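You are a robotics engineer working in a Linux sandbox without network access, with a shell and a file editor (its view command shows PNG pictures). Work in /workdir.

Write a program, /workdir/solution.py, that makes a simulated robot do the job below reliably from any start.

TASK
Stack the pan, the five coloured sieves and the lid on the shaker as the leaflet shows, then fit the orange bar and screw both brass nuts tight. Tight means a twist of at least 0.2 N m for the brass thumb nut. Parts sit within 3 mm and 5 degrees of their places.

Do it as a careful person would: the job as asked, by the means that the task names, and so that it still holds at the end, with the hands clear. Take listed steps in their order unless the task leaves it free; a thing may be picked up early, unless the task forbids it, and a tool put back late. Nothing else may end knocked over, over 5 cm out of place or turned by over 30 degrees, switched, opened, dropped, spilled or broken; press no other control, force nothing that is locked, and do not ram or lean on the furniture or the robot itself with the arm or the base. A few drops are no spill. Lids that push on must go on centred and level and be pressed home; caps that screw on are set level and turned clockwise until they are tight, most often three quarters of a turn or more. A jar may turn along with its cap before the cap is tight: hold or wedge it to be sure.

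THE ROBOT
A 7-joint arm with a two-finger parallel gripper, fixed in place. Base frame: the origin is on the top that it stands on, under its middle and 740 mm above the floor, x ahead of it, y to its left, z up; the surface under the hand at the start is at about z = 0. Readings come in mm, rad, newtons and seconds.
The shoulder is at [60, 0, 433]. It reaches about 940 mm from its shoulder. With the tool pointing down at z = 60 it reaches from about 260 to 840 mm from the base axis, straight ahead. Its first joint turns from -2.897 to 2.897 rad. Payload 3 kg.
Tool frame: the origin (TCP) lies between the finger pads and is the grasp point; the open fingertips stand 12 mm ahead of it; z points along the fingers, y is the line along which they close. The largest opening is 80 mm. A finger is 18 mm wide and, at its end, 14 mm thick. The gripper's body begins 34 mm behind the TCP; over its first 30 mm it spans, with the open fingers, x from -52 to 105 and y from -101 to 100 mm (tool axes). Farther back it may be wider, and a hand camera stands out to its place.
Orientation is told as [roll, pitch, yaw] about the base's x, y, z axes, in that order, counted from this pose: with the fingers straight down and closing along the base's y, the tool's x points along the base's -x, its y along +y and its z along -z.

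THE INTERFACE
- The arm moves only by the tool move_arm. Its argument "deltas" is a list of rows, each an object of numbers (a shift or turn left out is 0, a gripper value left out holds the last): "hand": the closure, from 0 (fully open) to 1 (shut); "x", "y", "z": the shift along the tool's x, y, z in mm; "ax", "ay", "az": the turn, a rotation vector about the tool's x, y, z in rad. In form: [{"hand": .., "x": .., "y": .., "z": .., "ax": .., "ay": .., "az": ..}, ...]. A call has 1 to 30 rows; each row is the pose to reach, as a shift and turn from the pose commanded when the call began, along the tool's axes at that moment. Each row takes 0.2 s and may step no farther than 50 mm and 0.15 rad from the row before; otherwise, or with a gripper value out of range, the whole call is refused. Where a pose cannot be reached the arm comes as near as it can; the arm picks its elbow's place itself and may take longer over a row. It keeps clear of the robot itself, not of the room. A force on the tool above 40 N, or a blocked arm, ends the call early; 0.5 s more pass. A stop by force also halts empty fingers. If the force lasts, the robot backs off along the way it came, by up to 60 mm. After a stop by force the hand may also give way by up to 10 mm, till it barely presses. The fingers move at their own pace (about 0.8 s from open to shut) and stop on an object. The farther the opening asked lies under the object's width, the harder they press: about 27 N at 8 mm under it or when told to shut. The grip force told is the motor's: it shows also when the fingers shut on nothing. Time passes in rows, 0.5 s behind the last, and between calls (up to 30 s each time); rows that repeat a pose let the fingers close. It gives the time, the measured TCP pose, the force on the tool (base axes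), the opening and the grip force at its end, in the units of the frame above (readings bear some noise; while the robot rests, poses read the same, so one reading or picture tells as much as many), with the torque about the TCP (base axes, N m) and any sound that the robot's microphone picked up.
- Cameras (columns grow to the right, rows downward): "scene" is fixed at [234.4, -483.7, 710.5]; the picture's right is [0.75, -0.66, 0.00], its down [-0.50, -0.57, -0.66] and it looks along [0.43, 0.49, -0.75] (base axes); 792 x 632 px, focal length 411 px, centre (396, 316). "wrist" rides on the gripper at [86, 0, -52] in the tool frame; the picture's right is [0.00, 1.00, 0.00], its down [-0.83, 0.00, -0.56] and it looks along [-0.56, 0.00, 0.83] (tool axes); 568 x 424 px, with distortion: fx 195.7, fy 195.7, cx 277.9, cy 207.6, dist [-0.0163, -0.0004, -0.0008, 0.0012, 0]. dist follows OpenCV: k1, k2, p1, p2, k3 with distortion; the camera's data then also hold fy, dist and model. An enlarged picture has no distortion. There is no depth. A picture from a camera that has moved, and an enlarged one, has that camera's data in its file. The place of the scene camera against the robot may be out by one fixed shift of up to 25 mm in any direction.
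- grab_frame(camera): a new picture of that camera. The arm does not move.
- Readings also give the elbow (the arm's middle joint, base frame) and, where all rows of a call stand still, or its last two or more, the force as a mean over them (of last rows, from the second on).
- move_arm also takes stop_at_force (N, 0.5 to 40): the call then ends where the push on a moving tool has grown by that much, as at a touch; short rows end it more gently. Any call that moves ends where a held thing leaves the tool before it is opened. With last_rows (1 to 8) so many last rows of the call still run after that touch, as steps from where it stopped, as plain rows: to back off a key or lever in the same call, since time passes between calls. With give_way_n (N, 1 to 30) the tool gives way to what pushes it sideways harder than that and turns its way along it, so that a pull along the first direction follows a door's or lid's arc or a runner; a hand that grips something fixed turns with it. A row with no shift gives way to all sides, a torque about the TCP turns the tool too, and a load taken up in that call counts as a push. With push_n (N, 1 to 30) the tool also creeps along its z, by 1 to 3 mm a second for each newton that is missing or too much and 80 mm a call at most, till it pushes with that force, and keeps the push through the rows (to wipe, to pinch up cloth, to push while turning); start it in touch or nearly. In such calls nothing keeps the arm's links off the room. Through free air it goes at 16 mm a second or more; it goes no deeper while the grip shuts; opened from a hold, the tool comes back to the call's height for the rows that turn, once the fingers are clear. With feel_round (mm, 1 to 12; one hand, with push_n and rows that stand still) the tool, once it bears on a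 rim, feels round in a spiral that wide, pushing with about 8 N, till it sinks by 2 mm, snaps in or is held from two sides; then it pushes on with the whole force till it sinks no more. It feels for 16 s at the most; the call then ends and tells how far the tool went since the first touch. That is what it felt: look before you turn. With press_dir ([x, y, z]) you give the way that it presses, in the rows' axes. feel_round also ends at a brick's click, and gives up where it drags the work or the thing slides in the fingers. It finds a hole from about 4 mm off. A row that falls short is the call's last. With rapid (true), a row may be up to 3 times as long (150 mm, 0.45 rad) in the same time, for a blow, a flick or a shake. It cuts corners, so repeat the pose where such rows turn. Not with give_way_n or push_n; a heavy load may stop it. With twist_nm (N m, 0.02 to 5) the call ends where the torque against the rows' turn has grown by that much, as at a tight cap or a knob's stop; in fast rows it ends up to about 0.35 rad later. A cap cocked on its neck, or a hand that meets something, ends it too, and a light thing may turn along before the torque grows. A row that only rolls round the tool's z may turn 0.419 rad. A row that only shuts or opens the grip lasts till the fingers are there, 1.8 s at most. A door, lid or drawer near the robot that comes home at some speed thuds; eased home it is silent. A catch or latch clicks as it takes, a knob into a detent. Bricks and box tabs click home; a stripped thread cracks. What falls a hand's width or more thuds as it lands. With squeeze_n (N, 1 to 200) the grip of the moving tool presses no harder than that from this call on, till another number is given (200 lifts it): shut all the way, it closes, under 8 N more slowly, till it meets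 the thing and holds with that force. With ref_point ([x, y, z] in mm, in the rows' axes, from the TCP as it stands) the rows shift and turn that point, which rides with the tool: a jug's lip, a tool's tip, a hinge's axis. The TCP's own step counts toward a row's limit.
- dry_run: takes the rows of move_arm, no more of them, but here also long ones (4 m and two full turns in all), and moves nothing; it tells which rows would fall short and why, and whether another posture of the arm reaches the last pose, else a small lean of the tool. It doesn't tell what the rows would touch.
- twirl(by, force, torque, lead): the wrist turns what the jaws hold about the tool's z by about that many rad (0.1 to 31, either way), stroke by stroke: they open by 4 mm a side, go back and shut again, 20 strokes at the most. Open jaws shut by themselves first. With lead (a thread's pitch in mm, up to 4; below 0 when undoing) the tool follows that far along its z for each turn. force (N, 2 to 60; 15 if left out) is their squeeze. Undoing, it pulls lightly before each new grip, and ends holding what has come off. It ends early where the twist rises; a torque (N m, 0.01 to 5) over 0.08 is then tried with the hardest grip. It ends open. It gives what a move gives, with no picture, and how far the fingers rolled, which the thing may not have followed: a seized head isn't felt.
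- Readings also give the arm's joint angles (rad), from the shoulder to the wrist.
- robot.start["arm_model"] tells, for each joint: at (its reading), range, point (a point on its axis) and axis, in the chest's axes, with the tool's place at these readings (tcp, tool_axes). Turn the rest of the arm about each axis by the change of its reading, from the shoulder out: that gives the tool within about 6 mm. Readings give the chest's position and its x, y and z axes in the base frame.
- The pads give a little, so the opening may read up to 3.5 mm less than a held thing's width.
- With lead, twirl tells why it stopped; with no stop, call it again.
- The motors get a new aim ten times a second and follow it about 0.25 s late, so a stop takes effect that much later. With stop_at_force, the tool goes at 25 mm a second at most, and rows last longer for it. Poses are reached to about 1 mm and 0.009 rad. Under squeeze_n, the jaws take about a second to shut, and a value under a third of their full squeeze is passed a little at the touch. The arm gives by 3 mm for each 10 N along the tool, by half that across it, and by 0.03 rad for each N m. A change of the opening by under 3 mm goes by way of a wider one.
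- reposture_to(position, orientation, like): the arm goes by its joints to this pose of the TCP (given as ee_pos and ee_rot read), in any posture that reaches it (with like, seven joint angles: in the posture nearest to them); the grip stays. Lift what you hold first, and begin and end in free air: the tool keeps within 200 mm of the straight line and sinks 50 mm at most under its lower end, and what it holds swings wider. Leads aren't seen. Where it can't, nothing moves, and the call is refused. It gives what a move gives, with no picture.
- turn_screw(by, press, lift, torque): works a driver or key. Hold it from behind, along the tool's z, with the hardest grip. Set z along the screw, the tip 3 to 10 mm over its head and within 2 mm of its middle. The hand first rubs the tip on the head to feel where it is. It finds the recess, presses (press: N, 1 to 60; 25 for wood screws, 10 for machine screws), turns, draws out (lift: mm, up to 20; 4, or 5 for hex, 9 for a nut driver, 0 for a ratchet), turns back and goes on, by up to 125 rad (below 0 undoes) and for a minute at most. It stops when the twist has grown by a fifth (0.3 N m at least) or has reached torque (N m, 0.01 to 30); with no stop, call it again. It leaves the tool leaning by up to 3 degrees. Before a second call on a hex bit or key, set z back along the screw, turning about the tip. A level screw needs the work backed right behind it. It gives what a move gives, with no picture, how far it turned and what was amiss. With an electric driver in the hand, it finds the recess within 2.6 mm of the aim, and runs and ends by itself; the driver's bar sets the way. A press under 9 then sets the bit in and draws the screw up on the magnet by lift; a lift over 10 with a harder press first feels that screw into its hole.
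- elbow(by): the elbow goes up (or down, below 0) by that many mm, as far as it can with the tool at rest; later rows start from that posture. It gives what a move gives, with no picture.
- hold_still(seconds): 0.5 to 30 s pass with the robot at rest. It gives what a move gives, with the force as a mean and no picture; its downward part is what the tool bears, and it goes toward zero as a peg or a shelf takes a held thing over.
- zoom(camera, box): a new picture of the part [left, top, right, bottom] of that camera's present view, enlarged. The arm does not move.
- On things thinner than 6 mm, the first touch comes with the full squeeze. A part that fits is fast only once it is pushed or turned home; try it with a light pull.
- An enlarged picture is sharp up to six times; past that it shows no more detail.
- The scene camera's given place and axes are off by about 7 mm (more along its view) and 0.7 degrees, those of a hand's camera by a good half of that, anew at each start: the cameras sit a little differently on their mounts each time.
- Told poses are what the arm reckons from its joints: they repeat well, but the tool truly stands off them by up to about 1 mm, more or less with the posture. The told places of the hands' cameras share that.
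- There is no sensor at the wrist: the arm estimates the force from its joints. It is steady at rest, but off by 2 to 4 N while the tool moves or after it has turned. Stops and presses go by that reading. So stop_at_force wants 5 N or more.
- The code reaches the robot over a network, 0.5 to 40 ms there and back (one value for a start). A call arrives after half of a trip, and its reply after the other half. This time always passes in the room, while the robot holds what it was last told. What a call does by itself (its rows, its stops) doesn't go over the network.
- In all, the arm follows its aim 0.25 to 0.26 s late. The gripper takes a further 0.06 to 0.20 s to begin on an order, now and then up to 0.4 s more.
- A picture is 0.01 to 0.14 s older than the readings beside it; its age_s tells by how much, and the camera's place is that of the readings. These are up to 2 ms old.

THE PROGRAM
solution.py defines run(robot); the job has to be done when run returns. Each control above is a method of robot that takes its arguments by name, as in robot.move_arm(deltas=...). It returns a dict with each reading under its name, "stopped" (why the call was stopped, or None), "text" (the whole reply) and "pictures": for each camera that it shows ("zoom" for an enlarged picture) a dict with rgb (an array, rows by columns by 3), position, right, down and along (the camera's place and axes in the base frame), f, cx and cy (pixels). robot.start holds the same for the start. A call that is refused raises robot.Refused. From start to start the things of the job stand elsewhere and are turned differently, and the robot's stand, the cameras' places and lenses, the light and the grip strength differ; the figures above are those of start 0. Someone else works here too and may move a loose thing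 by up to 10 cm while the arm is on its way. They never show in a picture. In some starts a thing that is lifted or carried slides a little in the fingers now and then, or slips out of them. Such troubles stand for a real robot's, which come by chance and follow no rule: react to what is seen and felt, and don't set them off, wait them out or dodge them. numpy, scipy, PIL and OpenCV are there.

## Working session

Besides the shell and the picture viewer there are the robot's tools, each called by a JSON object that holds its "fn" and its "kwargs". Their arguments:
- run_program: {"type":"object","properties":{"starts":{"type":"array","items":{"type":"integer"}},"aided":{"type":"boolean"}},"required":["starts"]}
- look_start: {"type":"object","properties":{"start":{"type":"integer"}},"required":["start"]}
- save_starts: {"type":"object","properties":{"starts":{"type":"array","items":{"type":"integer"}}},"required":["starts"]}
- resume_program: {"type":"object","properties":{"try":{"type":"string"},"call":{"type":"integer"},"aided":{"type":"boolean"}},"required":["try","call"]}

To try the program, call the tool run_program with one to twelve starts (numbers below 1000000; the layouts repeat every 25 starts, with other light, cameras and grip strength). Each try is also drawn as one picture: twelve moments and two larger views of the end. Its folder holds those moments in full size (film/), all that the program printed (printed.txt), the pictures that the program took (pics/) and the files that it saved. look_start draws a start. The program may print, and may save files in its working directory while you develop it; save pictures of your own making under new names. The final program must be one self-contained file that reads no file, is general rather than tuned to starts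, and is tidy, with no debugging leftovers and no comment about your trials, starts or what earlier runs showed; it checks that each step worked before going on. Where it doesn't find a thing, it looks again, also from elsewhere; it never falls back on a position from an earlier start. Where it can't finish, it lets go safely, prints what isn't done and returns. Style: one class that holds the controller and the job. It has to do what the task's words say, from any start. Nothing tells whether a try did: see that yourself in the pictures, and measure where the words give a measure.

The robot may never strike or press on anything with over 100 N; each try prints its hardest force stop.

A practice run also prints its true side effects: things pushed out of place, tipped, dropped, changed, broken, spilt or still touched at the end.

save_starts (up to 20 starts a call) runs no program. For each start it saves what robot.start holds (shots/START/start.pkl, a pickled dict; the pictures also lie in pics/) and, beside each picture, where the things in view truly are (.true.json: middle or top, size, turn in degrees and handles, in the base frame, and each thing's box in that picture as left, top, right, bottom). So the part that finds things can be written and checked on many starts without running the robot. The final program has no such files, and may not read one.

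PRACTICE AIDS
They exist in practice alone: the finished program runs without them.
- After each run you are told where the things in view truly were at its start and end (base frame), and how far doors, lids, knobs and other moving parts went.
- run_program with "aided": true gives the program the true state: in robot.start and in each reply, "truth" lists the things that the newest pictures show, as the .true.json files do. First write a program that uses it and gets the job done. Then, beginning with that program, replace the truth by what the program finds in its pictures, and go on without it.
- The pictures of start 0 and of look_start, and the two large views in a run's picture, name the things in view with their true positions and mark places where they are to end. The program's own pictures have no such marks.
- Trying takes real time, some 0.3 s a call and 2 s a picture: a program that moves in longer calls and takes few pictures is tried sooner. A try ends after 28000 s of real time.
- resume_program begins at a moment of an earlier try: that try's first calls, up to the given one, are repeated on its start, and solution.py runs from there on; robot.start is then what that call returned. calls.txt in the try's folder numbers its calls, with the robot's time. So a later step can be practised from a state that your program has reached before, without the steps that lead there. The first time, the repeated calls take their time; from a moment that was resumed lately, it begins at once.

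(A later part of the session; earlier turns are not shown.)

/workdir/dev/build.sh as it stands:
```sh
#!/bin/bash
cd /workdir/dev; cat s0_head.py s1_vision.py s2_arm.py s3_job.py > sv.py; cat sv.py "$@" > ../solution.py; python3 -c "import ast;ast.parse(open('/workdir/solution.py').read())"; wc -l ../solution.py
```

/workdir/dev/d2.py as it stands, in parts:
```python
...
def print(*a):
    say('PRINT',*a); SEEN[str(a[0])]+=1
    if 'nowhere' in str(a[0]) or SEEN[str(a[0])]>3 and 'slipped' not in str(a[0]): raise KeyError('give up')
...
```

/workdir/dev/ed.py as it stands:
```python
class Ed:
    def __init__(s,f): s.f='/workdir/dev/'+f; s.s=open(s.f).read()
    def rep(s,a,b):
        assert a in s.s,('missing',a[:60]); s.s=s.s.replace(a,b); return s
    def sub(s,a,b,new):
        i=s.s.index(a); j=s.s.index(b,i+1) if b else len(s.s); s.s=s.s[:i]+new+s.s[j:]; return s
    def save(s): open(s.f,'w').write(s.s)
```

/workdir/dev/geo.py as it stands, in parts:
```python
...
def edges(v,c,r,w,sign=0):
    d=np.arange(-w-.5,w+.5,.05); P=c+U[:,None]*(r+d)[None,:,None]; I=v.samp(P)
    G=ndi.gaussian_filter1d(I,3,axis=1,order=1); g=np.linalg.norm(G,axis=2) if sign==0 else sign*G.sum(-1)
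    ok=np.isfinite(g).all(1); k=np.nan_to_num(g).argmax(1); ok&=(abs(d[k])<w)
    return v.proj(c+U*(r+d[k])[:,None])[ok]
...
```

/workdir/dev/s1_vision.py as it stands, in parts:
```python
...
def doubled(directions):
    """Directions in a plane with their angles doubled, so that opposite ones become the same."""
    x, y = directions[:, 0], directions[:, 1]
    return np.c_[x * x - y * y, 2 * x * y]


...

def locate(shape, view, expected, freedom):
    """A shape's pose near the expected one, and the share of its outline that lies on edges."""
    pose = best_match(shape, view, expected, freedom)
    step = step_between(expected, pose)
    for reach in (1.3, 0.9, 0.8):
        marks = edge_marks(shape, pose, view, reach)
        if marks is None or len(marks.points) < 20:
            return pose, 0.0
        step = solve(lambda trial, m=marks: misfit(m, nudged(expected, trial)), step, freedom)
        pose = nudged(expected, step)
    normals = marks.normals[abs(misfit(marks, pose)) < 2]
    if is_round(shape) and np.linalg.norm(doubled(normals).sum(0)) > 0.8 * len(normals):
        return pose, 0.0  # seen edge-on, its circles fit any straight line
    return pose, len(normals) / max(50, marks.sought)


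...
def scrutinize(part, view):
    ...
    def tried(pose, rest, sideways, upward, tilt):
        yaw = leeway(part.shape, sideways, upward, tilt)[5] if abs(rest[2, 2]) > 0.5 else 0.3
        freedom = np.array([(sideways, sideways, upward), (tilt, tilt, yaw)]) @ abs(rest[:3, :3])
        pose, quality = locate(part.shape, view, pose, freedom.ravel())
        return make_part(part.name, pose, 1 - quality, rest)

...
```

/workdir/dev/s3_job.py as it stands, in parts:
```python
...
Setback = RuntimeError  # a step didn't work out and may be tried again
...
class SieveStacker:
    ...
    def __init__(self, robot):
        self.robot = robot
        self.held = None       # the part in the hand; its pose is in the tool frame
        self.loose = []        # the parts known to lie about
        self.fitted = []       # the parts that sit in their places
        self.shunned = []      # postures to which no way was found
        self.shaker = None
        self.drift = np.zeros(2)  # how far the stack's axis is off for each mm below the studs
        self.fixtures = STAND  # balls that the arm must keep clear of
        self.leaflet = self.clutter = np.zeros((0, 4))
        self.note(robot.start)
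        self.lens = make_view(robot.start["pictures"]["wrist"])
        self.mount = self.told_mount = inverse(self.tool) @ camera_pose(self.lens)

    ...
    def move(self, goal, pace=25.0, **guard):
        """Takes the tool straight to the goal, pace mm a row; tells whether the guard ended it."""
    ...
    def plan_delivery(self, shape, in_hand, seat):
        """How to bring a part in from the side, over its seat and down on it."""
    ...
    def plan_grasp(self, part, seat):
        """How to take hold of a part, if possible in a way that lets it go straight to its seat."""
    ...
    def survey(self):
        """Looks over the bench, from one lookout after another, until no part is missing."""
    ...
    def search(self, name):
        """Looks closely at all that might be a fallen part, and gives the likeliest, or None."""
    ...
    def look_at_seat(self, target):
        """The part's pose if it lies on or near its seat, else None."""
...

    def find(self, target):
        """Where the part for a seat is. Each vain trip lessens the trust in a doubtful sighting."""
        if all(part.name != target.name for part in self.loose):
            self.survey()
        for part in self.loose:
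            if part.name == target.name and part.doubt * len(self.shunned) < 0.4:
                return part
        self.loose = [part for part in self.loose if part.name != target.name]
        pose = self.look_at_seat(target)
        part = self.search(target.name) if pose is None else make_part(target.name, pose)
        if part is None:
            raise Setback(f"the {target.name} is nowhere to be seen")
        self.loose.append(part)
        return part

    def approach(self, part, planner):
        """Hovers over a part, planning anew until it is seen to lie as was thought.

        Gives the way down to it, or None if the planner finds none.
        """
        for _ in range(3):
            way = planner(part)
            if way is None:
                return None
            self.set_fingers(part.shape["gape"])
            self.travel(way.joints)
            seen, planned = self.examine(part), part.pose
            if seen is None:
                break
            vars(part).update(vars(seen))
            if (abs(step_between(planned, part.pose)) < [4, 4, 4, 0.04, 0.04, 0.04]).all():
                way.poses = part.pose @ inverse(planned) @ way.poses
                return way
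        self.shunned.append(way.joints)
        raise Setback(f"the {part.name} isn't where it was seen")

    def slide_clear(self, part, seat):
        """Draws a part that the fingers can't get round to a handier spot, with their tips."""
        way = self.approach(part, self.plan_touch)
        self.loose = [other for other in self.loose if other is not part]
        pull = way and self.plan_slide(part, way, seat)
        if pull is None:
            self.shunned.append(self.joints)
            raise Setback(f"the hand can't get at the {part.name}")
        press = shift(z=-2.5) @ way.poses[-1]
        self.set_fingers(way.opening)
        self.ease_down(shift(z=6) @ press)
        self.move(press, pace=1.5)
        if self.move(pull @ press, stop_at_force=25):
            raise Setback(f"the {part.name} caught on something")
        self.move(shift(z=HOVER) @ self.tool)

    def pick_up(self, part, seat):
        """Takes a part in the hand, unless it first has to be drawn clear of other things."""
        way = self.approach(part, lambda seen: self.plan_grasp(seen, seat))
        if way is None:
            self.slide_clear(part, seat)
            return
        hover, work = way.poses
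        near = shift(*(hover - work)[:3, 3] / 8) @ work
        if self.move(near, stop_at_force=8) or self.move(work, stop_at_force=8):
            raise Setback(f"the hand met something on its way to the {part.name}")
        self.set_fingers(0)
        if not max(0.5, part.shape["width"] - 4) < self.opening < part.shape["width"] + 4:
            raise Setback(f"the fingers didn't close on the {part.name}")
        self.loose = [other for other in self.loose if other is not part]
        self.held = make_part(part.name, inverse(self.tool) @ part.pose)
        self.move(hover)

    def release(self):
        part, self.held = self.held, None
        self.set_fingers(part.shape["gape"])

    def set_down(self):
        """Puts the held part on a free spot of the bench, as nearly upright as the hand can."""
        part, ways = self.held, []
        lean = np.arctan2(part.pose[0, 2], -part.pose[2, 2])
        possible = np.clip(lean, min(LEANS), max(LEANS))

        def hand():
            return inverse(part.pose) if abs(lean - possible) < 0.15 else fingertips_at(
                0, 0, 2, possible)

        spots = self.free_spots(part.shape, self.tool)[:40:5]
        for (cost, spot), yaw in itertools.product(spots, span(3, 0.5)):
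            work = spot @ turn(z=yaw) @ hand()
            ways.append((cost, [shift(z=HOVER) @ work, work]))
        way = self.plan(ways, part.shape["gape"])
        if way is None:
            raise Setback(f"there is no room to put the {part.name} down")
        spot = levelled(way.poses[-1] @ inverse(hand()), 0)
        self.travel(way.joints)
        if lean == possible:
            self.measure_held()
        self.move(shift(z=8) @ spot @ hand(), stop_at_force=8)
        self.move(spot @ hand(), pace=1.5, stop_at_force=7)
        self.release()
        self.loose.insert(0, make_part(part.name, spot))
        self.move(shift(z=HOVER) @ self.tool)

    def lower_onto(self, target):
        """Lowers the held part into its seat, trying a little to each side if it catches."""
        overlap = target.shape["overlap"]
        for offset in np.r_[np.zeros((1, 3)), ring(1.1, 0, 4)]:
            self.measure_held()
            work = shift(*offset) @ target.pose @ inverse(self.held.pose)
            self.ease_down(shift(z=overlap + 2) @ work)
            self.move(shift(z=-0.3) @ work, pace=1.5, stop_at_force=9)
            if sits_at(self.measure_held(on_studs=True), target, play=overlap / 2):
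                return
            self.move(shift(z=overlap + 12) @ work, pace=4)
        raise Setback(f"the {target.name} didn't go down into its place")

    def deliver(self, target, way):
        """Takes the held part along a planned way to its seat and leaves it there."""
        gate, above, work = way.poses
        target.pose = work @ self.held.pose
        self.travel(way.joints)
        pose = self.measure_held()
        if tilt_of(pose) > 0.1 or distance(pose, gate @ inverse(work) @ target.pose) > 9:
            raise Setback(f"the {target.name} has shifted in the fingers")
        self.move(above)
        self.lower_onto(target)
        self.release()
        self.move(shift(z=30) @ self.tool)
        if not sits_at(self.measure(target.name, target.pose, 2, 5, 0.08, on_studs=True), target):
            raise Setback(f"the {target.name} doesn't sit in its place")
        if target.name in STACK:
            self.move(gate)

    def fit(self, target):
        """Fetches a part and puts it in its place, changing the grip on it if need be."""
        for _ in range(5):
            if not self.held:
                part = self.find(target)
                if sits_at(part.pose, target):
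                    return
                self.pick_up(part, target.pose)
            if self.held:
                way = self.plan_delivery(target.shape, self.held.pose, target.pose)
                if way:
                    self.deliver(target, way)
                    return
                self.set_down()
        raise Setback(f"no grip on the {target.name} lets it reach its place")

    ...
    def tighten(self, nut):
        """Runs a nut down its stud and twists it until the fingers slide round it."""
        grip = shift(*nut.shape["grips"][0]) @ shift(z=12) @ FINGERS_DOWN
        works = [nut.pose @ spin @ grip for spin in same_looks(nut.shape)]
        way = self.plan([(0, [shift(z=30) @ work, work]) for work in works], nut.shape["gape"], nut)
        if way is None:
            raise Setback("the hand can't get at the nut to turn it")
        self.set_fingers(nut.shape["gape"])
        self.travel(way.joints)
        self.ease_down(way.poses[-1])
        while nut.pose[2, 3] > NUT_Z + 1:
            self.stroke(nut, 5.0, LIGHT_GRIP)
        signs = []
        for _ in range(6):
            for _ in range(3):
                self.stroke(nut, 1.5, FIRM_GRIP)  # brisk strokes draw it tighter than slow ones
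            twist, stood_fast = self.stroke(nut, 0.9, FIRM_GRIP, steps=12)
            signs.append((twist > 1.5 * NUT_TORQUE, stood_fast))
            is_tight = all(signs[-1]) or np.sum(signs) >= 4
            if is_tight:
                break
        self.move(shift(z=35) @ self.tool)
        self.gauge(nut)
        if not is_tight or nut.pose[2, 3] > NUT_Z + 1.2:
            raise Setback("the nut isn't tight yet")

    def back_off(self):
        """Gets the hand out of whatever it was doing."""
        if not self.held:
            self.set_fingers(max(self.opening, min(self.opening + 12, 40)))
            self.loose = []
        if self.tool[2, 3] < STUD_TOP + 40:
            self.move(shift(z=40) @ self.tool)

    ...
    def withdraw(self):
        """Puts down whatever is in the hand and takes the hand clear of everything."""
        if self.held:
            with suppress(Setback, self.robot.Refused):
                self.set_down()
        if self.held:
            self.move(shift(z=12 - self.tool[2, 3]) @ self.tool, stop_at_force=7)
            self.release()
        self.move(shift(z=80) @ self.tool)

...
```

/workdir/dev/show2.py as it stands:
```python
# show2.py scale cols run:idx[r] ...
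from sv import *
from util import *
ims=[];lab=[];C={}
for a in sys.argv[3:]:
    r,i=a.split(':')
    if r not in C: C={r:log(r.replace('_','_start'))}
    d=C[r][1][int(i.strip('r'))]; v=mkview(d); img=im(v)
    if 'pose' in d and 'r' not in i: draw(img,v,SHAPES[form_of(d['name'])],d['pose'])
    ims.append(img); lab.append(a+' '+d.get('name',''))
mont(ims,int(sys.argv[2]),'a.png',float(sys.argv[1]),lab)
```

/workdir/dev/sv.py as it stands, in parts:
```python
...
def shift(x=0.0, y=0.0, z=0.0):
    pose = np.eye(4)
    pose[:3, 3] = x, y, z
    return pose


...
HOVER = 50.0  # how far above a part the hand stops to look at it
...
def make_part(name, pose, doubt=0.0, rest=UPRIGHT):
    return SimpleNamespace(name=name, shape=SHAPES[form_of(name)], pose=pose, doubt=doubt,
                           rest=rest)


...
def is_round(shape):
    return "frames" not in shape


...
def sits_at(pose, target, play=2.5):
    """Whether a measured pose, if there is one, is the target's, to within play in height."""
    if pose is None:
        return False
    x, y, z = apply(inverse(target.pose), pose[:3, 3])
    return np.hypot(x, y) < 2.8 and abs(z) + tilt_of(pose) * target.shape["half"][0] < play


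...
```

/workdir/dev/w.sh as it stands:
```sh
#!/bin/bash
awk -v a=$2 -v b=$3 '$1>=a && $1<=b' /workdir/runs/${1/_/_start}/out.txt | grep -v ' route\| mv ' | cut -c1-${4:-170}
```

```bash
cd /workdir/dev && awk '$1>=70 && $1<=312' ../runs/043_start327/out.txt | cut -c1-215; ./w.sh 043_335 425 500 200
```

```text
  74.8   exam 22 approach blue q0.97 True (-322.4,-24.1,0.0|z 0.000,0.000,1.0|x 0) d [ 0.6 -0.4  0. ]
  80.5  plan plan_delivery 0.4s None
  80.5  plan set_down 0.1s ('16.8', '(-278.9,32.0,78.8|z -0.254,-0.155,-1.0|x -149)', '(-278.9,32.0,28.8|z -0.254,-0.155,-1.0|x -149)', '[-0.16  0.4   0.22  2.93  0.01  0.11  0.28]')
  80.5   route 0.4s (-275.1,68.3,98.9|z -0.289,-0.071,-1.0|x -165)
  84.3   meas 23 measure_held/set_down blue q0.96 (-261.2,-0.1,49.8|z 0.002,0.003,1.0|x 16) d [-0.8  0.5  0.5]
  86.4   NOTE move (-277.8,31.9,49.5|z -0.252,-0.151,-1.0|x -148) [0.8, -1.4, -1.0] 0.0  stopped in row 2: the held thing left the tool; the commanded pose is now the measured one
  86.4 PRINT Setback: the blue slipped out of the fingers
  88.6 FIT blue
  88.6   route 0.6s (-125.0,-0.0,320.0|z -0.000,-0.000,-1.0|x -166)
  94.2  survey 21.4s bar(-0.8,115.3,0.0) red(-133.8,-98.4,0.0) green(223.0,-28.1,0.0) blue(-263.8,-1.0,0.0) lid(160.8,105.6,0.0) yellow(-165.8,124.8,0.0) black(-303.6,206.0,0.0) nut(122.6,-118.5,0.0) nut(69.1,69.8,0
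  94.2  plan plan_grasp 0.7s ('20.5', '(-237.7,25.2,77.0|z -0.000,0.000,-1.0|x -45)', '(-237.7,25.2,27.0|z -0.000,0.000,-1.0|x -45)', '[ 0.2   0.5  -0.25  2.98 -0.35 -0.35 -1.26]')
 103.1   route 0.4s (-125.0,-0.0,320.0|z -0.000,-0.000,-1.0|x -70)
 107.2   exam 30 approach blue q0.96 True (-262.9,-1.1,0.0|z 0.000,0.000,1.0|x 0) d [ 0.9 -0.1  0. ]
 112.7  plan plan_delivery 0.4s ('8.4', '(-0.2,-162.4,117.1|z -0.002,-0.007,-1.0|x 180)', '(-0.2,-37.4,87.1|z -0.002,-0.007,-1.0|x 180)', '[-1.    0.4   0.13  2.6  -0.39  0.16  0.29]')
 112.7   route 2.7s (-125.0,130.0,110.0|z -0.000,0.000,-1.0|x -152) (250.0,130.0,110.0|z -0.000,-0.000,-1.0|x -86) (20.3,-239.7,137.1|z -0.002,-0.007,-1.0|x 180)
 117.8   NOTE travel (-135.2,115.7,101.6|z 0.010,-0.012,-1.0|x -139) [-2.8, 0.2, 2.8] 0.0  stopped: the held thing left the tool; the commanded pose is now the measured one
 117.8 PRINT Setback: the blue slipped out of the fingers
 120.0 FIT blue
 151.3  survey 76.7s bar(-0.6,115.4,0.0) green(223.8,-28.9,0.0) red(-133.7,-98.6,0.0) yellow(-162.3,129.0,0.0) lid(160.6,105.1,0.0) black(-303.0,205.1,0.0) nut(69.8,69.8,0.0) nut(122.9,-118.6,0.0) leaflet [ 10. 303.
 151.3  plan plan_delivery 0.2s ('4.6', '(-0.1,-161.9,137.0|z -0.000,0.000,-1.0|x -0)', '(-0.1,-36.9,107.0|z -0.000,0.000,-1.0|x -0)', '[-0.78  0.32 -0.    2.64  0.01  0.18 -3.15]')
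 169.2   meas 55 look_at_seat/find blue q0.39 (3.1,0.2,54.2|z 0.149,-0.218,1.0|x -135) d [ -2.3   2.1 -10.8]
 174.4   exam 69 search blue q0.87 True (-190.7,69.3,14.6|z -0.186,-0.410,0.9|x -4) d [-0.7 13.3 14.6]
 174.4  plan plan_grasp 1.3s ('85.4', '(-179.3,11.4,79.0|z -0.024,0.215,-1.0|x -136)', '(-170.0,32.0,34.4|z -0.024,0.215,-1.0|x -136)', '[-0.73  0.57  0.36  2.94 -0.05 -0.39 -0.38]')
 192.1   route 0.9s (-125.0,-130.0,110.0|z -0.000,0.000,-1.0|x -152)
 196.3   exam 70 approach blue q0.93 True (-189.8,69.2,15.8|z -0.186,-0.413,0.9|x -4) d [1.1 0.3 0.9]
 202.0  plan plan_delivery 0.4s None
 202.0  plan set_down 0.0s ('13.9', '(3.2,-196.9,78.6|z -0.292,-0.019,-1.0|x -176)', '(3.2,-196.9,28.6|z -0.292,-0.019,-1.0|x -176)', '[-0.78  0.55 -0.06  2.38 -0.01  0.51 -0.12]')
 202.0   route 0.7s (-125.0,-240.0,320.0|z 0.000,0.000,-1.0|x 172)
 210.2   meas 71 measure_held/set_down blue q0.90 (-0.1,-161.1,49.4|z 0.001,0.020,1.0|x -41) d [ 0.5 -0.7 -0.8]
 216.5  plan plan_grasp 0.1s ('8.5', '(2.6,-196.9,77.0|z 0.000,0.000,-1.0|x -176)', '(2.6,-196.9,27.0|z 0.000,0.000,-1.0|x -176)', '[-0.87  0.53  0.    2.56 -0.    0.05 -0.15]')
 220.1   exam 72 approach blue q0.96 True (0.3,-159.7,0.0|z 0.000,0.000,1.0|x -41) d [0.  0.4 0. ]
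 225.5  plan plan_delivery 0.2s ('7.0', '(-0.3,-161.8,117.3|z 0.000,0.002,-1.0|x 180)', '(-0.3,-36.8,87.3|z 0.000,0.002,-1.0|x 180)', '[-1.02  0.4   0.15  2.6  -0.39  0.15  0.29]')
 227.5 PRINT Setback: the blue slipped out of the fingers
 229.7 FIT blue
 232.9  survey 18.5s bar(-0.6,115.0,0.0) red(-133.5,-98.8,0.0) blue(3.6,-182.1,0.0) green(223.0,-28.5,0.0) lid(160.7,105.3,0.0) black(-303.3,205.7,0.0) yellow(-162.5,129.6,0.0) nut(122.8,-118.8,0.0) nut(69.3,69.6,0.
 232.9  plan plan_grasp 0.2s ('10.1', '(-32.1,-172.5,77.0|z 0.000,0.000,-1.0|x -105)', '(-32.1,-172.5,27.0|z 0.000,0.000,-1.0|x -105)', '[-0.81  0.5   0.    2.66 -0.   -0.03 -1.34]')
 243.7   exam 79 approach blue q0.95 True (3.9,-181.3,0.0|z 0.000,0.000,1.0|x -0) d [0.3 0.8 0. ]
 249.1  plan plan_delivery 0.3s ('7.9', '(-0.2,-161.0,117.1|z -0.000,0.000,-1.0|x -0)', '(-0.2,-36.0,87.1|z -0.000,0.000,-1.0|x -0)', '[-1.01  0.4   0.15  2.6  -0.39  0.15 -2.85]')
 252.3   NOTE travel (-4.4,-160.2,110.8|z -0.005,0.010,-1.0|x -14) [1.7, 2.0, -1.5] 0.0  stopped: the held thing left the tool; the commanded pose is now the measured one
 252.3 PRINT Setback: the blue slipped out of the fingers
 254.6 FIT blue
 257.2  survey 18.6s bar(-0.0,115.0,0.0) blue(13.0,-154.9,0.0) red(-133.6,-98.3,0.0) green(223.5,-28.6,0.0) lid(161.5,105.4,0.0) black(-302.6,206.4,0.0) yellow(-162.1,130.0,0.0) nut(122.8,-118.5,0.0) nut(69.8,69.7,0
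 257.2  plan plan_grasp 0.1s ('10.3', '(-24.0,-154.9,77.0|z 0.000,0.000,-1.0|x -90)', '(-24.0,-154.9,27.0|z 0.000,0.000,-1.0|x -90)', '[-0.77  0.51  0.    2.64 -0.   -0.01 -1.55]')
 267.6   exam 86 approach blue q0.94 True (13.6,-154.6,0.0|z 0.000,0.000,1.0|x 0) d [0.6 0.3 0. ]
 273.2  plan plan_delivery 0.3s ('7.4', '(0.4,-161.3,117.1|z 0.007,0.004,-1.0|x -0)', '(0.4,-36.3,87.1|z 0.007,0.004,-1.0|x -0)', '[-1.02  0.4   0.15  2.61 -0.39  0.14 -2.85]')
 276.4   NOTE travel (0.2,-161.4,116.1|z 0.007,0.007,-1.0|x -1) [2.2, 2.1, -2.9] 0.0  stopped: the held thing left the tool; the commanded pose is now the measured one
 276.4 PRINT Setback: the blue slipped out of the fingers
 278.6 FIT blue
 281.6  survey 16.7s bar(-0.6,114.7,0.0) red(-133.9,-98.6,0.0) green(222.8,-28.7,0.0) blue(15.3,-130.6,0.0) lid(160.6,104.8,0.0) yellow(-162.5,129.6,0.0) black(-303.1,206.0,0.0) nut(122.6,-118.5,0.0) nut(69.2,69.3,0
 281.6  plan plan_grasp 0.1s ('10.5', '(-10.8,-156.8,77.0|z -0.000,0.000,-1.0|x -45)', '(-10.8,-156.8,27.0|z -0.000,0.000,-1.0|x -45)', '[-0.77  0.52  0.    2.6  -0.    0.02 -2.34]')
 291.1   exam 93 approach blue q0.92 True (15.8,-130.4,0.0|z 0.000,0.000,1.0|x -0) d [0.5 0.2 0. ]
 296.7  plan plan_delivery 0.3s ('6.8', '(-0.0,-162.1,117.4|z 0.000,-0.002,-1.0|x 0)', '(-0.0,-37.1,87.4|z 0.000,-0.002,-1.0|x 0)', '[-1.01  0.4   0.14  2.6  -0.39  0.15 -2.86]')
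 298.6   meas 94 measure_held/deliver blue q0.99 (0.2,-125.2,90.6|z -0.002,0.001,1.0|x 45) d [-0.4 -0.2  0.2]
 300.4   meas 95 measure_held/lower_onto/deliver blue q0.97 (-1.1,-0.4,89.6|z 0.006,0.002,1.0|x 45) d [-0. -0. -0.]
 305.8    mv lower_onto [ 0.4  1.3 -0.5  2.1  0.1 -5.6] [-0.6, -1.2, 1.8] 2.9
 305.8   meas 96 measure_held/lower_onto/deliver blue q0.96 (0.1,-1.1,60.2|z -0.001,-0.003,1.0|x 45) d [ 0.  0. -0.]
 308.1   meas 97 deliver blue q0.98 (0.1,-1.0,60.1|z 0.001,-0.002,1.0|x 45) d [-0.7 -0.9  0.1]
 309.9 FIT green
 309.9  plan plan_grasp 0.2s ('7.1', '(249.0,-2.6,77.0|z -0.000,0.000,-1.0|x -45)', '(249.0,-2.6,27.0|z -0.000,0.000,-1.0|x -45)', '[-0.55  0.96 -0.    1.56  0.    0.62 -2.12]')
 311.6   route 0.7s (250.0,0.0,110.0|z 0.000,0.000,-1.0|x -45)
 428.4   posture off [ 0.  0. 11.  7.  3.  3.  1.] [-0.03 -0.01  0.06  0.01 -0.08 -0.02  0.04]
 428.4   exam 63 approach nut q0.10 False (338.7,88.4,13.5|z 0.994,0.105,0.0|x 6) d [ -6.7 -11.8  13.5]
 428.4 PRINT Setback: the nut isn't where it was seen
 431.8 FIT nut
 435.6  survey 10.2s nut(321.9,186.5,0.0) leaflet [  0. 319. 132.] clutter 828
 435.6  plan plan_grasp 0.1s ('31.5', '(321.9,186.5,66.6|z 0.256,0.148,-1.0|x -150)', '(321.9,186.5,16.6|z 0.256,0.148,-1.0|x -150)', '[-0.36  1.34  0.03  0.93  0.    0.57 -0.1 ]')
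 442.9   exam 70 approach nut q0.93 True (320.8,185.7,0.0|z 0.000,0.000,1.0|x 0) d [-1.1 -0.7  0. ]
 448.8  plan plan_delivery 0.3s ('4.5', '(74.1,-125.2,274.0|z -0.291,-0.074,-1.0|x 15)', '(74.1,-0.2,244.0|z -0.291,-0.074,-1.0|x 15)', '[-0.66  0.22 -0.04  2.18 -0.05  1.05 -3.29]')
 455.9   meas 71 measure_held/deliver nut q0.88 (75.7,-124.0,257.3|z -0.009,-0.003,1.0|x 165) d [-1.3 -0.6  0.1]
 457.8   meas 72 measure_held/lower_onto/deliver nut q0.86 (75.5,-0.0,257.9|z -0.000,-0.006,1.0|x 165) d [-0.2 -0.2  0.1]
 463.6   meas 73 measure_held/lower_onto/deliver nut q0.00 (75.4,0.5,227.9|z -0.006,-0.005,1.0|x 165) d [-0.8 -0.4 -0. ]
 464.8   meas 74 measure_held/lower_onto/deliver nut q0.00 (75.5,0.6,227.9|z -0.007,-0.007,1.0|x 165) d [-0.8 -0.5  0. ]
 466.0   meas 75 measure_held/lower_onto/deliver nut q0.29 (83.8,12.8,216.4|z 0.705,0.268,0.7|x 153) d [ -5.8 -14.3 -11.6]
 467.2 PRINT Setback: the nut can't be made out in the fingers
 468.1   NOTE move (72.2,-0.5,245.8|z -0.299,-0.078,-1.0|x 15) [1.9, -0.4, -2.1] 25.5 [-0.56  0.33  0.09  2.09 -0.01  1.03 -3.08] stopped in row 2: the force on the tool passed its limit at 40 N (the 
 468.1 FIT nut
 468.1  plan plan_delivery 0.1s ('1.7', '(72.6,-125.4,273.8|z -0.296,-0.078,-1.0|x 15)', '(72.6,-0.4,243.8|z -0.296,-0.078,-1.0|x 15)', '[-0.65  0.22 -0.05  2.18 -0.05  1.05 -3.28]')
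 469.6   NOTE travel (71.2,-0.7,249.2|z -0.303,-0.078,-0.9|x 15) [1.5, -0.8, -0.6] 25.3 [-0.56  0.33  0.09  2.09 -0.01  1.04 -3.08] stopped: the force on the tool passed its limit at 40 N (the reading
 469.6 PRINT Setback: the force on the tool passed its limit at 40 N (the readings are from after the stop); the commanded pose is now the measured one
 470.5   NOTE move (70.5,-0.8,252.2|z -0.307,-0.080,-0.9|x 15) [1.3, 0.6, -1.3] 25.0 [-0.56  0.32  0.09  2.09 -0.01  1.05 -3.07] stopped in row 2: the force on the tool passed its limit at 40 N (the r
 470.5 FIT nut
 470.5  plan plan_delivery 0.1s ('1.7', '(72.6,-125.4,273.8|z -0.296,-0.078,-1.0|x 15)', '(72.6,-0.4,243.8|z -0.296,-0.078,-1.0|x 15)', '[-0.65  0.22 -0.05  2.18 -0.05  1.05 -3.28]')
 473.4   meas 76 measure_held/deliver nut q0.24 (79.6,-122.0,253.3|z -0.039,0.069,1.0|x 165) d [-4.9 -4.5 -3.6]
 474.5   meas 77 measure_held/deliver nut q0.85 (76.5,-123.9,249.6|z -0.014,-0.005,1.0|x 165) d [-2.3 -1.3 -7.7]
 476.3   meas 78 measure_held/lower_onto/deliver nut q0.88 (75.9,0.9,249.3|z -0.012,-0.003,1.0|x 165) d [ 0.1 -0.1 -0. ]
 481.7   meas 79 measure_held/lower_onto/deliver nut q0.89 (74.2,0.2,227.6|z -0.003,-0.000,1.0|x 165) d [-0.3 -0.1 -0.1]
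 484.2   meas 80 deliver nut q0.83 (74.0,0.1,227.5|z -0.005,-0.002,1.0|x 165) d [-0.  -0.1 -0. ]
 484.2  plan tighten 0.0s ('0.9', '(74.0,0.0,272.0|z -0.000,0.000,-1.0|x -0)', '(74.0,0.0,242.0|z -0.000,0.000,-1.0|x -0)', '[-0.47  0.15 -0.    2.33  0.    0.66 -2.82]')
```

```bash
cd /workdir/dev && python3 show2.py 0.5 3 043_335:72 043_335:73r 043_335:73 043_335:77 043_335:79 043_335:80
```

```text
(no output)
```

View /workdir/dev/a.png

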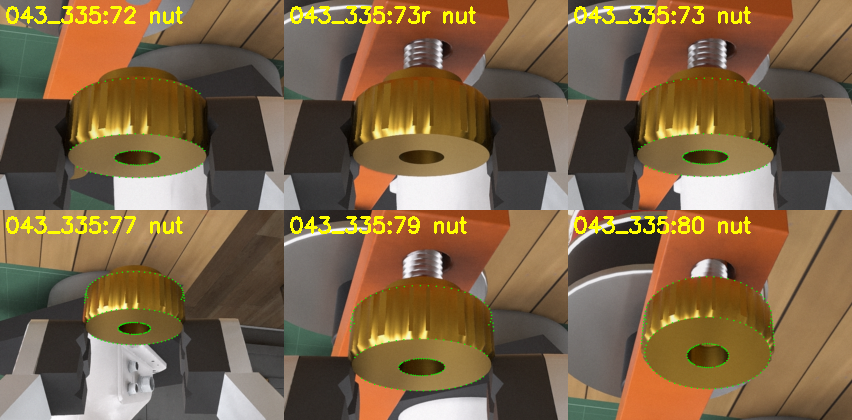

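```bash
cd /workdir/dev && python3 - <<'E'
from ed import Ed
Ed('s1_vision.py').rep('''def locate(shape, view, expected, freedom):
    """A shape's pose near the expected one, and the share of its outline that lies on edges."""
''','''def locate(shape, view, expected, freedom, curved=False):
    """A shape's pose near the expected one, and the share of its outline that lies on edges.

    curved: an outline that is nearly straight counts for nothing, as it would fit any line.
    """
''').rep('''    if is_round(shape) and np.linalg.norm(doubled(normals).sum(0)) > 0.8 * len(normals):
        return pose, 0.0  # seen edge-on, its circles fit any straight line
''','''    if curved and np.linalg.norm(doubled(normals).sum(0)) > 0.8 * len(normals):
        return pose, 0.0
''').rep("pose, quality = locate(part.shape, view, pose, freedom.ravel())","pose, quality = locate(part.shape, view, pose, freedom.ravel(), is_round(part.shape))").save()
Ed('s3_job.py').rep('''    def set_down(self):
''','''    def lift(self, height):
        """Raises the hand. A held part that doesn't follow a light pull is fast, and is let go."""
        goal = shift(z=height) @ self.tool
        if self.held and self.move(shift(z=8) @ self.tool, pace=1.5, stop_at_force=12):
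            self.release()
        self.move(goal, pace=5 if self.held else 25)

    def set_down(self):
''').rep('''                return
            self.move(shift(z=overlap + 12) @ work, pace=4)
''','''                self.release()
            self.lift(30)
            if not self.held:
                return
''').rep('''        self.lower_onto(target)
        self.release()
        self.move(shift(z=30) @ self.tool)
''','''        self.lower_onto(target)
''').rep('''"""Lowers the held part into its seat, trying a little to each side if it catches."""''','''"""Leaves the held part in its seat, trying a little to each side if it catches."""''').rep("            self.move(shift(z=40) @ self.tool)","            self.lift(40)").rep("self.move(shift(z=HOVER) @ self.tool)","self.lift(HOVER)").rep("self.move(shift(z=35) @ self.tool)","self.lift(35)").rep("self.move(shift(z=80) @ self.tool)","self.lift(80)").save()
E
./build.sh d2.py; cat ../runs/0{38,39,43}_*/out.txt | awk '/  meas /{n=$5; if(n!="nut"&&n!="bar"&&n!="lid"&&n!="pan")n="sieve"; print $4,n,substr($6,2)} /  exam /{n=$5; if(n!="nut"&&n!="bar"&&n!="lid"&&n!="pan")n="sieve"; if($7=="True")print "exam",n,substr($6,2)}' | python3 -c "
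import sys,collections,numpy as np
D=collections.defaultdict(list)
for l in sys.stdin:
    a,b,q=l.split(); D[(b,a)].append(float(q))
for k in sorted(D): v=np.sort(D[k]); print(k,len(v),v[:5],np.median(v))
"; grep -h bearings ../runs/0{38,39,43}_*/out.txt | grep -o 'drift.*q [0-9.]*' | awk '{print $NF}' | sort | head -5 | tr '\n' ' '
```

```text
1661 ../solution.py
('bar', 'deliver') 37 [0.84 0.85 0.86 0.86 0.86] 0.93
('bar', 'exam') 43 [0.67 0.68 0.96 0.98 0.98] 0.99
('bar', 'look_at_seat/find') 1 [0.69] 0.69
('bar', 'measure_held/deliver') 37 [0.69 0.7  0.79 0.88 0.89] 0.94
('bar', 'measure_held/lower_onto/deliver') 74 [0.74 0.82 0.82 0.84 0.85] 0.92
('lid', 'deliver') 36 [0.8  0.81 0.81 0.82 0.82] 0.87
('lid', 'exam') 38 [0.84 0.86 0.87 0.87 0.9 ] 0.96
('lid', 'measure_held/deliver') 38 [0.5  0.61 0.62 0.66 0.67] 0.745
('lid', 'measure_held/lower_onto/deliver') 72 [0.63 0.64 0.64 0.64 0.65] 0.735
('nut', 'deliver') 72 [0.68 0.71 0.73 0.75 0.78] 0.86
('nut', 'exam') 73 [0.79 0.8  0.8  0.81 0.82] 0.91
('nut', 'gauge/tighten') 73 [0.71 0.76 0.77 0.77 0.77] 0.86
('nut', 'measure_held/deliver') 74 [0.24 0.78 0.79 0.8  0.8 ] 0.925
('nut', 'measure_held/lower_onto/deliver') 150 [0.   0.   0.29 0.64 0.72] 0.91
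('pan', 'deliver') 36 [0.76 0.8  0.82 0.83 0.84] 0.87
('pan', 'exam') 39 [0.71 0.73 0.74 0.74 0.74] 0.81
('pan', 'measure_held/deliver') 36 [0.8  0.81 0.84 0.84 0.85] 0.895
('pan', 'measure_held/lower_onto/deliver') 72 [0.81 0.81 0.83 0.84 0.85] 0.89
('pan', 'measure_held/set_down') 2 [0.82 0.85] 0.835
('sieve', 'deliver') 180 [0.82 0.86 0.88 0.89 0.89] 0.96
('sieve', 'exam') 206 [0.63 0.85 0.86 0.87 0.87] 0.96
('sieve', 'look_at_seat/find') 2 [0.32 0.39] 0.355
('sieve', 'measure_held/deliver') 180 [0.85 0.86 0.86 0.88 0.88] 0.96
('sieve', 'measure_held/lower_onto/deliver') 360 [0.83 0.85 0.85 0.86 0.87] 0.95
('sieve', 'measure_held/set_down') 12 [0.9  0.9  0.91 0.94 0.95] 0.96
0.82 0.82 0.84 0.85 0.85 
```

```bash
cd /workdir/dev && grep -E ' (meas|exam) .* (lid|bar) q0\.(6[0-6]|70)| (bar|pan) q0\.(6|7[0-3])|exam.* q0.63' ../runs/0{38,39,43}_*/out.txt | cut -c9-190
```

```text
038_start302/out.txt: 300.8   meas 61 measure_held/deliver lid q0.61 (0.4,-125.3,209.9|z -0.011,-0.008,1.0|x 15) d [ 0.1 -0.1  0.2]
038_start302/out.txt: 302.8   meas 62 measure_held/lower_onto/deliver lid q0.64 (-0.5,-0.1,210.6|z 0.002,-0.009,1.0|x 15) d [-0.1 -0.1 -0.1]
038_start302/out.txt: 308.2   meas 63 measure_held/lower_onto/deliver lid q0.64 (0.7,0.4,180.0|z -0.010,-0.006,1.0|x 15) d [0.2 0.1 0. ]
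038_start302/out.txt: 374.9   meas 79 measure_held/deliver bar q0.70 (-0.7,-126.3,251.7|z 0.085,-0.002,1.0|x -2) d [-0.5 -1.7 -3.4]
038_start303/out.txt: 277.1   meas 51 measure_held/lower_onto/deliver lid q0.66 (0.2,0.4,209.8|z -0.003,-0.013,1.0|x 15) d [ 0.4  0.  -0.1]
038_start306/out.txt: 359.1   meas 90 look_at_seat/find bar q0.69 (0.2,2.9,215.4|z -0.009,-0.340,0.9|x 0) d [0.2 2.9 2.4]
038_start306/out.txt: 364.0   exam 91 approach bar q0.67 True (0.6,-0.2,206.6|z -0.014,-0.001,1.0|x 0) d [ 0.3 -5.9 -7.2]
038_start306/out.txt: 370.4   exam 92 approach bar q0.68 True (0.1,-0.7,207.0|z -0.011,-0.003,1.0|x 0) d [-0.6 -0.5  0.4]
038_start307/out.txt: 283.3   meas 49 measure_held/lower_onto/deliver lid q0.66 (-0.9,0.9,208.7|z 0.001,0.007,1.0|x 15) d [ 0.1 -0.  -0. ]
038_start309/out.txt: 263.2   meas 56 measure_held/lower_onto/deliver lid q0.70 (0.3,-0.8,180.9|z 0.003,0.012,1.0|x -0) d [-0.1 -0.1  0. ]
038_start310/out.txt: 295.9   meas 55 measure_held/lower_onto/deliver lid q0.70 (0.2,0.9,210.5|z 0.009,-0.018,1.0|x -30) d [-0.2  0.1 -0.1]
038_start311/out.txt: 306.1   meas 57 measure_held/deliver lid q0.70 (0.0,-124.8,210.6|z -0.009,-0.009,1.0|x 30) d [-0.1  0.2  0.3]
038_start312/out.txt: 349.5   meas 69 measure_held/deliver lid q0.70 (0.5,-125.6,208.1|z 0.000,-0.006,1.0|x 15) d [-0.2 -0.9 -2. ]
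038_start312/out.txt: 426.9   meas 87 measure_held/deliver bar q0.69 (-0.0,-125.3,252.2|z -0.079,-0.003,1.0|x -180) d [ 0.3  0.2 -3.2]
039_start314/out.txt: 286.8   meas 58 measure_held/lower_onto/deliver lid q0.65 (0.7,-0.2,181.1|z -0.006,0.005,1.0|x -15) d [ 0.  -0.1 -0. ]
039_start315/out.txt: 227.0   exam 42 approach black q0.63 True (-318.8,37.7,0.0|z 0.000,0.000,1.0|x 0) d [ 0.6 -1.3  0. ]
039_start316/out.txt: 305.5   meas 68 measure_held/lower_onto/deliver lid q0.70 (0.2,-0.1,209.9|z 0.009,-0.014,1.0|x 0) d [-0.  -0.2  0.1]
039_start318/out.txt: 339.9   meas 69 measure_held/lower_onto/deliver lid q0.70 (0.6,0.2,209.9|z 0.007,0.005,1.0|x -45) d [-0.5 -0.1 -0.2]
039_start319/out.txt: 242.7   meas 48 measure_held/deliver lid q0.70 (-1.2,-126.6,210.0|z 0.014,0.006,1.0|x -15) d [-0.8 -1.2  0.2]
039_start319/out.txt: 244.6   meas 49 measure_held/lower_onto/deliver lid q0.63 (-0.8,0.3,210.3|z 0.002,-0.022,1.0|x -15) d [ 0.2  0.5 -0.3]
039_start319/out.txt: 250.2   meas 50 measure_held/lower_onto/deliver lid q0.64 (-0.1,-0.1,180.7|z 0.005,0.027,1.0|x -15) d [-0.1 -0.4  0.3]
039_start321/out.txt:  45.8   exam 17 approach pan q0.71 True (122.2,-185.0,0.0|z 0.000,0.000,1.0|x 0) d [ 0.7 -0.8  0. ]
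039_start322/out.txt: 271.4   meas 55 measure_held/deliver lid q0.66 (0.1,-124.8,209.7|z 0.003,-0.014,1.0|x -45) d [-0.4  0.1 -0.2]
043_start325/out.txt: 229.2   meas 48 measure_held/deliver lid q0.62 (-0.1,-125.2,210.8|z 0.006,-0.009,1.0|x -30) d [0.5 0.2 0.2]
043_start325/out.txt: 236.5   meas 50 measure_held/lower_onto/deliver lid q0.65 (0.6,-0.6,180.4|z -0.004,0.005,1.0|x -30) d [ 0.1 -0.   0. ]
043_start327/out.txt: 447.5   meas 120 measure_held/lower_onto/deliver lid q0.70 (0.6,0.1,206.6|z -0.000,-0.009,1.0|x 15) d [-0.  0.  0.]
043_start329/out.txt: 237.9   meas 51 measure_held/lower_onto/deliver lid q0.70 (0.6,0.2,209.5|z 0.009,0.011,1.0|x 30) d [ 0.1 -0.1 -0.1]
043_start335/out.txt:  44.5   exam 17 approach pan q0.73 True (282.7,-23.5,0.0|z 0.000,0.000,1.0|x 0) d [-1.6 -1.1  0. ]
043_start335/out.txt: 245.8   meas 50 measure_held/lower_onto/deliver lid q0.70 (0.5,-0.1,180.6|z 0.001,-0.004,1.0|x 30) d [-0.  0.  0.]
```

```bash
cd /workdir/dev && python3 show2.py 0.6 3 038_302:61 038_302:61r 039_319:49 043_325:48 038_302:79 038_306:90 038_306:91 039_315:42 039_321:17
```

```text
(no output)
```

View /workdir/dev/a.png

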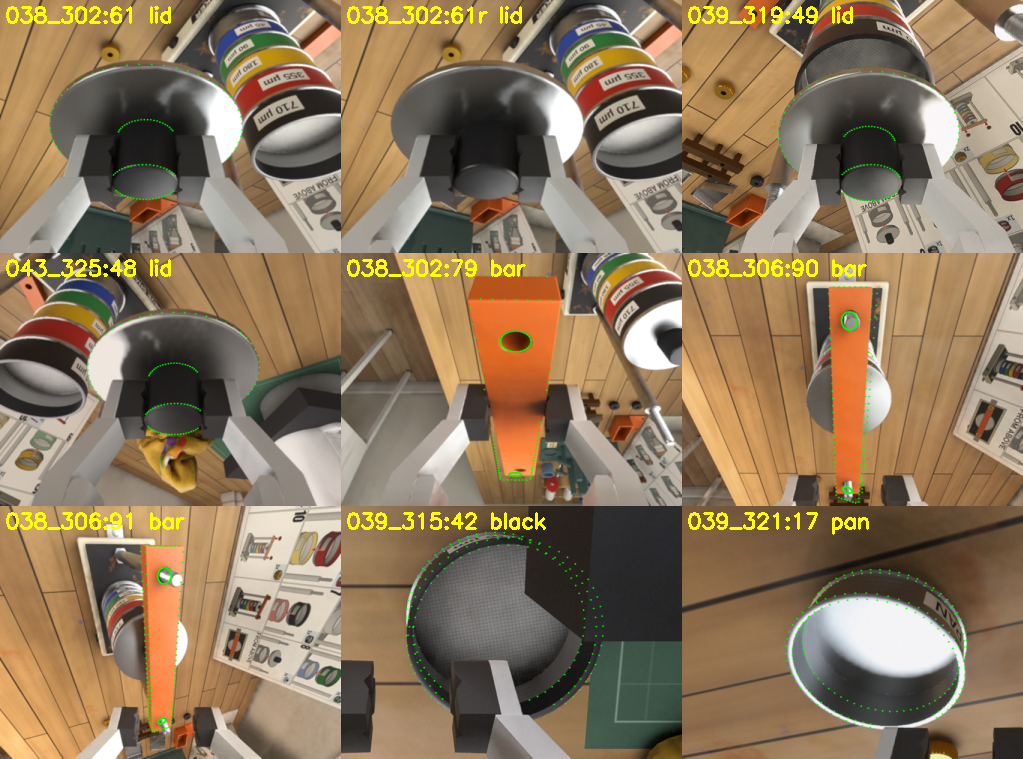

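```bash
cd /workdir/dev && python3 - <<'E'
from ed import Ed
e=Ed('s3_job.py')
e.rep('''        self.shaker = None
''','''        self.last_seat = None  # the seat where a part may have been left
        self.shaker = None
''')
e.sub('''    def find(self, target):''','''    def approach(''','''    def find(self, target):
        """Where the part for a seat is. Each vain trip lessens the trust in a doubtful sighting."""
        if all(part.name != target.name for part in self.loose):
            self.survey()
        pose = self.look_at_seat(target) if self.last_seat is target else None
        if pose is None:
            self.last_seat = None
        else:
            self.loose.insert(0, make_part(target.name, pose, doubt=0.1))
        for part in self.loose:
            if part.name == target.name and part.doubt * len(self.shunned) < 0.4:
                return part
        self.loose = [part for part in self.loose if part.name != target.name]
        part = self.search(target.name)
        if part is None:
            raise Setback(f"the {target.name} is nowhere to be seen")
        self.loose.append(part)
        return part

    def forget(self, part):
        self.loose = [other for other in self.loose if other is not part]

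''')
e.rep('''        way = self.approach(part, self.plan_touch)
        self.loose = [other for other in self.loose if other is not part]
''','''        way = self.approach(part, self.plan_touch)
        self.forget(part)
''')
e.sub('''    def pick_up(self, part, seat):''','''        hover, work = way.poses''','''    def pick_up(self, part, way):
''')
e.rep('''        self.loose = [other for other in self.loose if other is not part]
        self.held = make''','''        self.forget(part)
        self.held = make''')
e.rep('''        self.move(above)
        self.lower_onto''','''        self.last_seat = target
        self.move(above)
        self.lower_onto''')
e.sub('''        for _ in range(5):
            if not self.held:''','''        raise Setback(f"no grip on the''','''        for _ in range(6):
            if self.held:
                way = self.plan_delivery(target.shape, self.held.pose, target.pose)
                if way:
                    self.deliver(target, way)
                    return
                self.set_down()
            part, way = self.find(target), None
            if not sits_at(part.pose, target):
                way = self.approach(part, lambda seen: self.plan_grasp(seen, target.pose))
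            if sits_at(part.pose, target):
                self.forget(part)
                return
            if way:
                self.pick_up(part, way)
            else:
                self.slide_clear(part, target.pose)
''')
e.save()
E
cat > e17.py <<'E'
# harness: false alarms at the seat
class Mess(Dev):
    def measure_held(s,on_studs=False):
        t=s.last_seat
        if on_studs and not hasattr(t,'messed') and t.name in('nut','bar','lid','pan','red'):
            t.messed=1; raise Setback('TEST blind '+t.name)
        return super().measure_held(on_studs)
    def lower_onto(s,t):
        super().lower_onto(t)
        if t.name in('bar','lid','pan','black') and not hasattr(t,'m2'):
            t.m2=1; raise Setback('TEST alarm '+t.name)
Dev=Mess
E
./build.sh d2.py e17.py
```

```text
1682 ../solution.py
```

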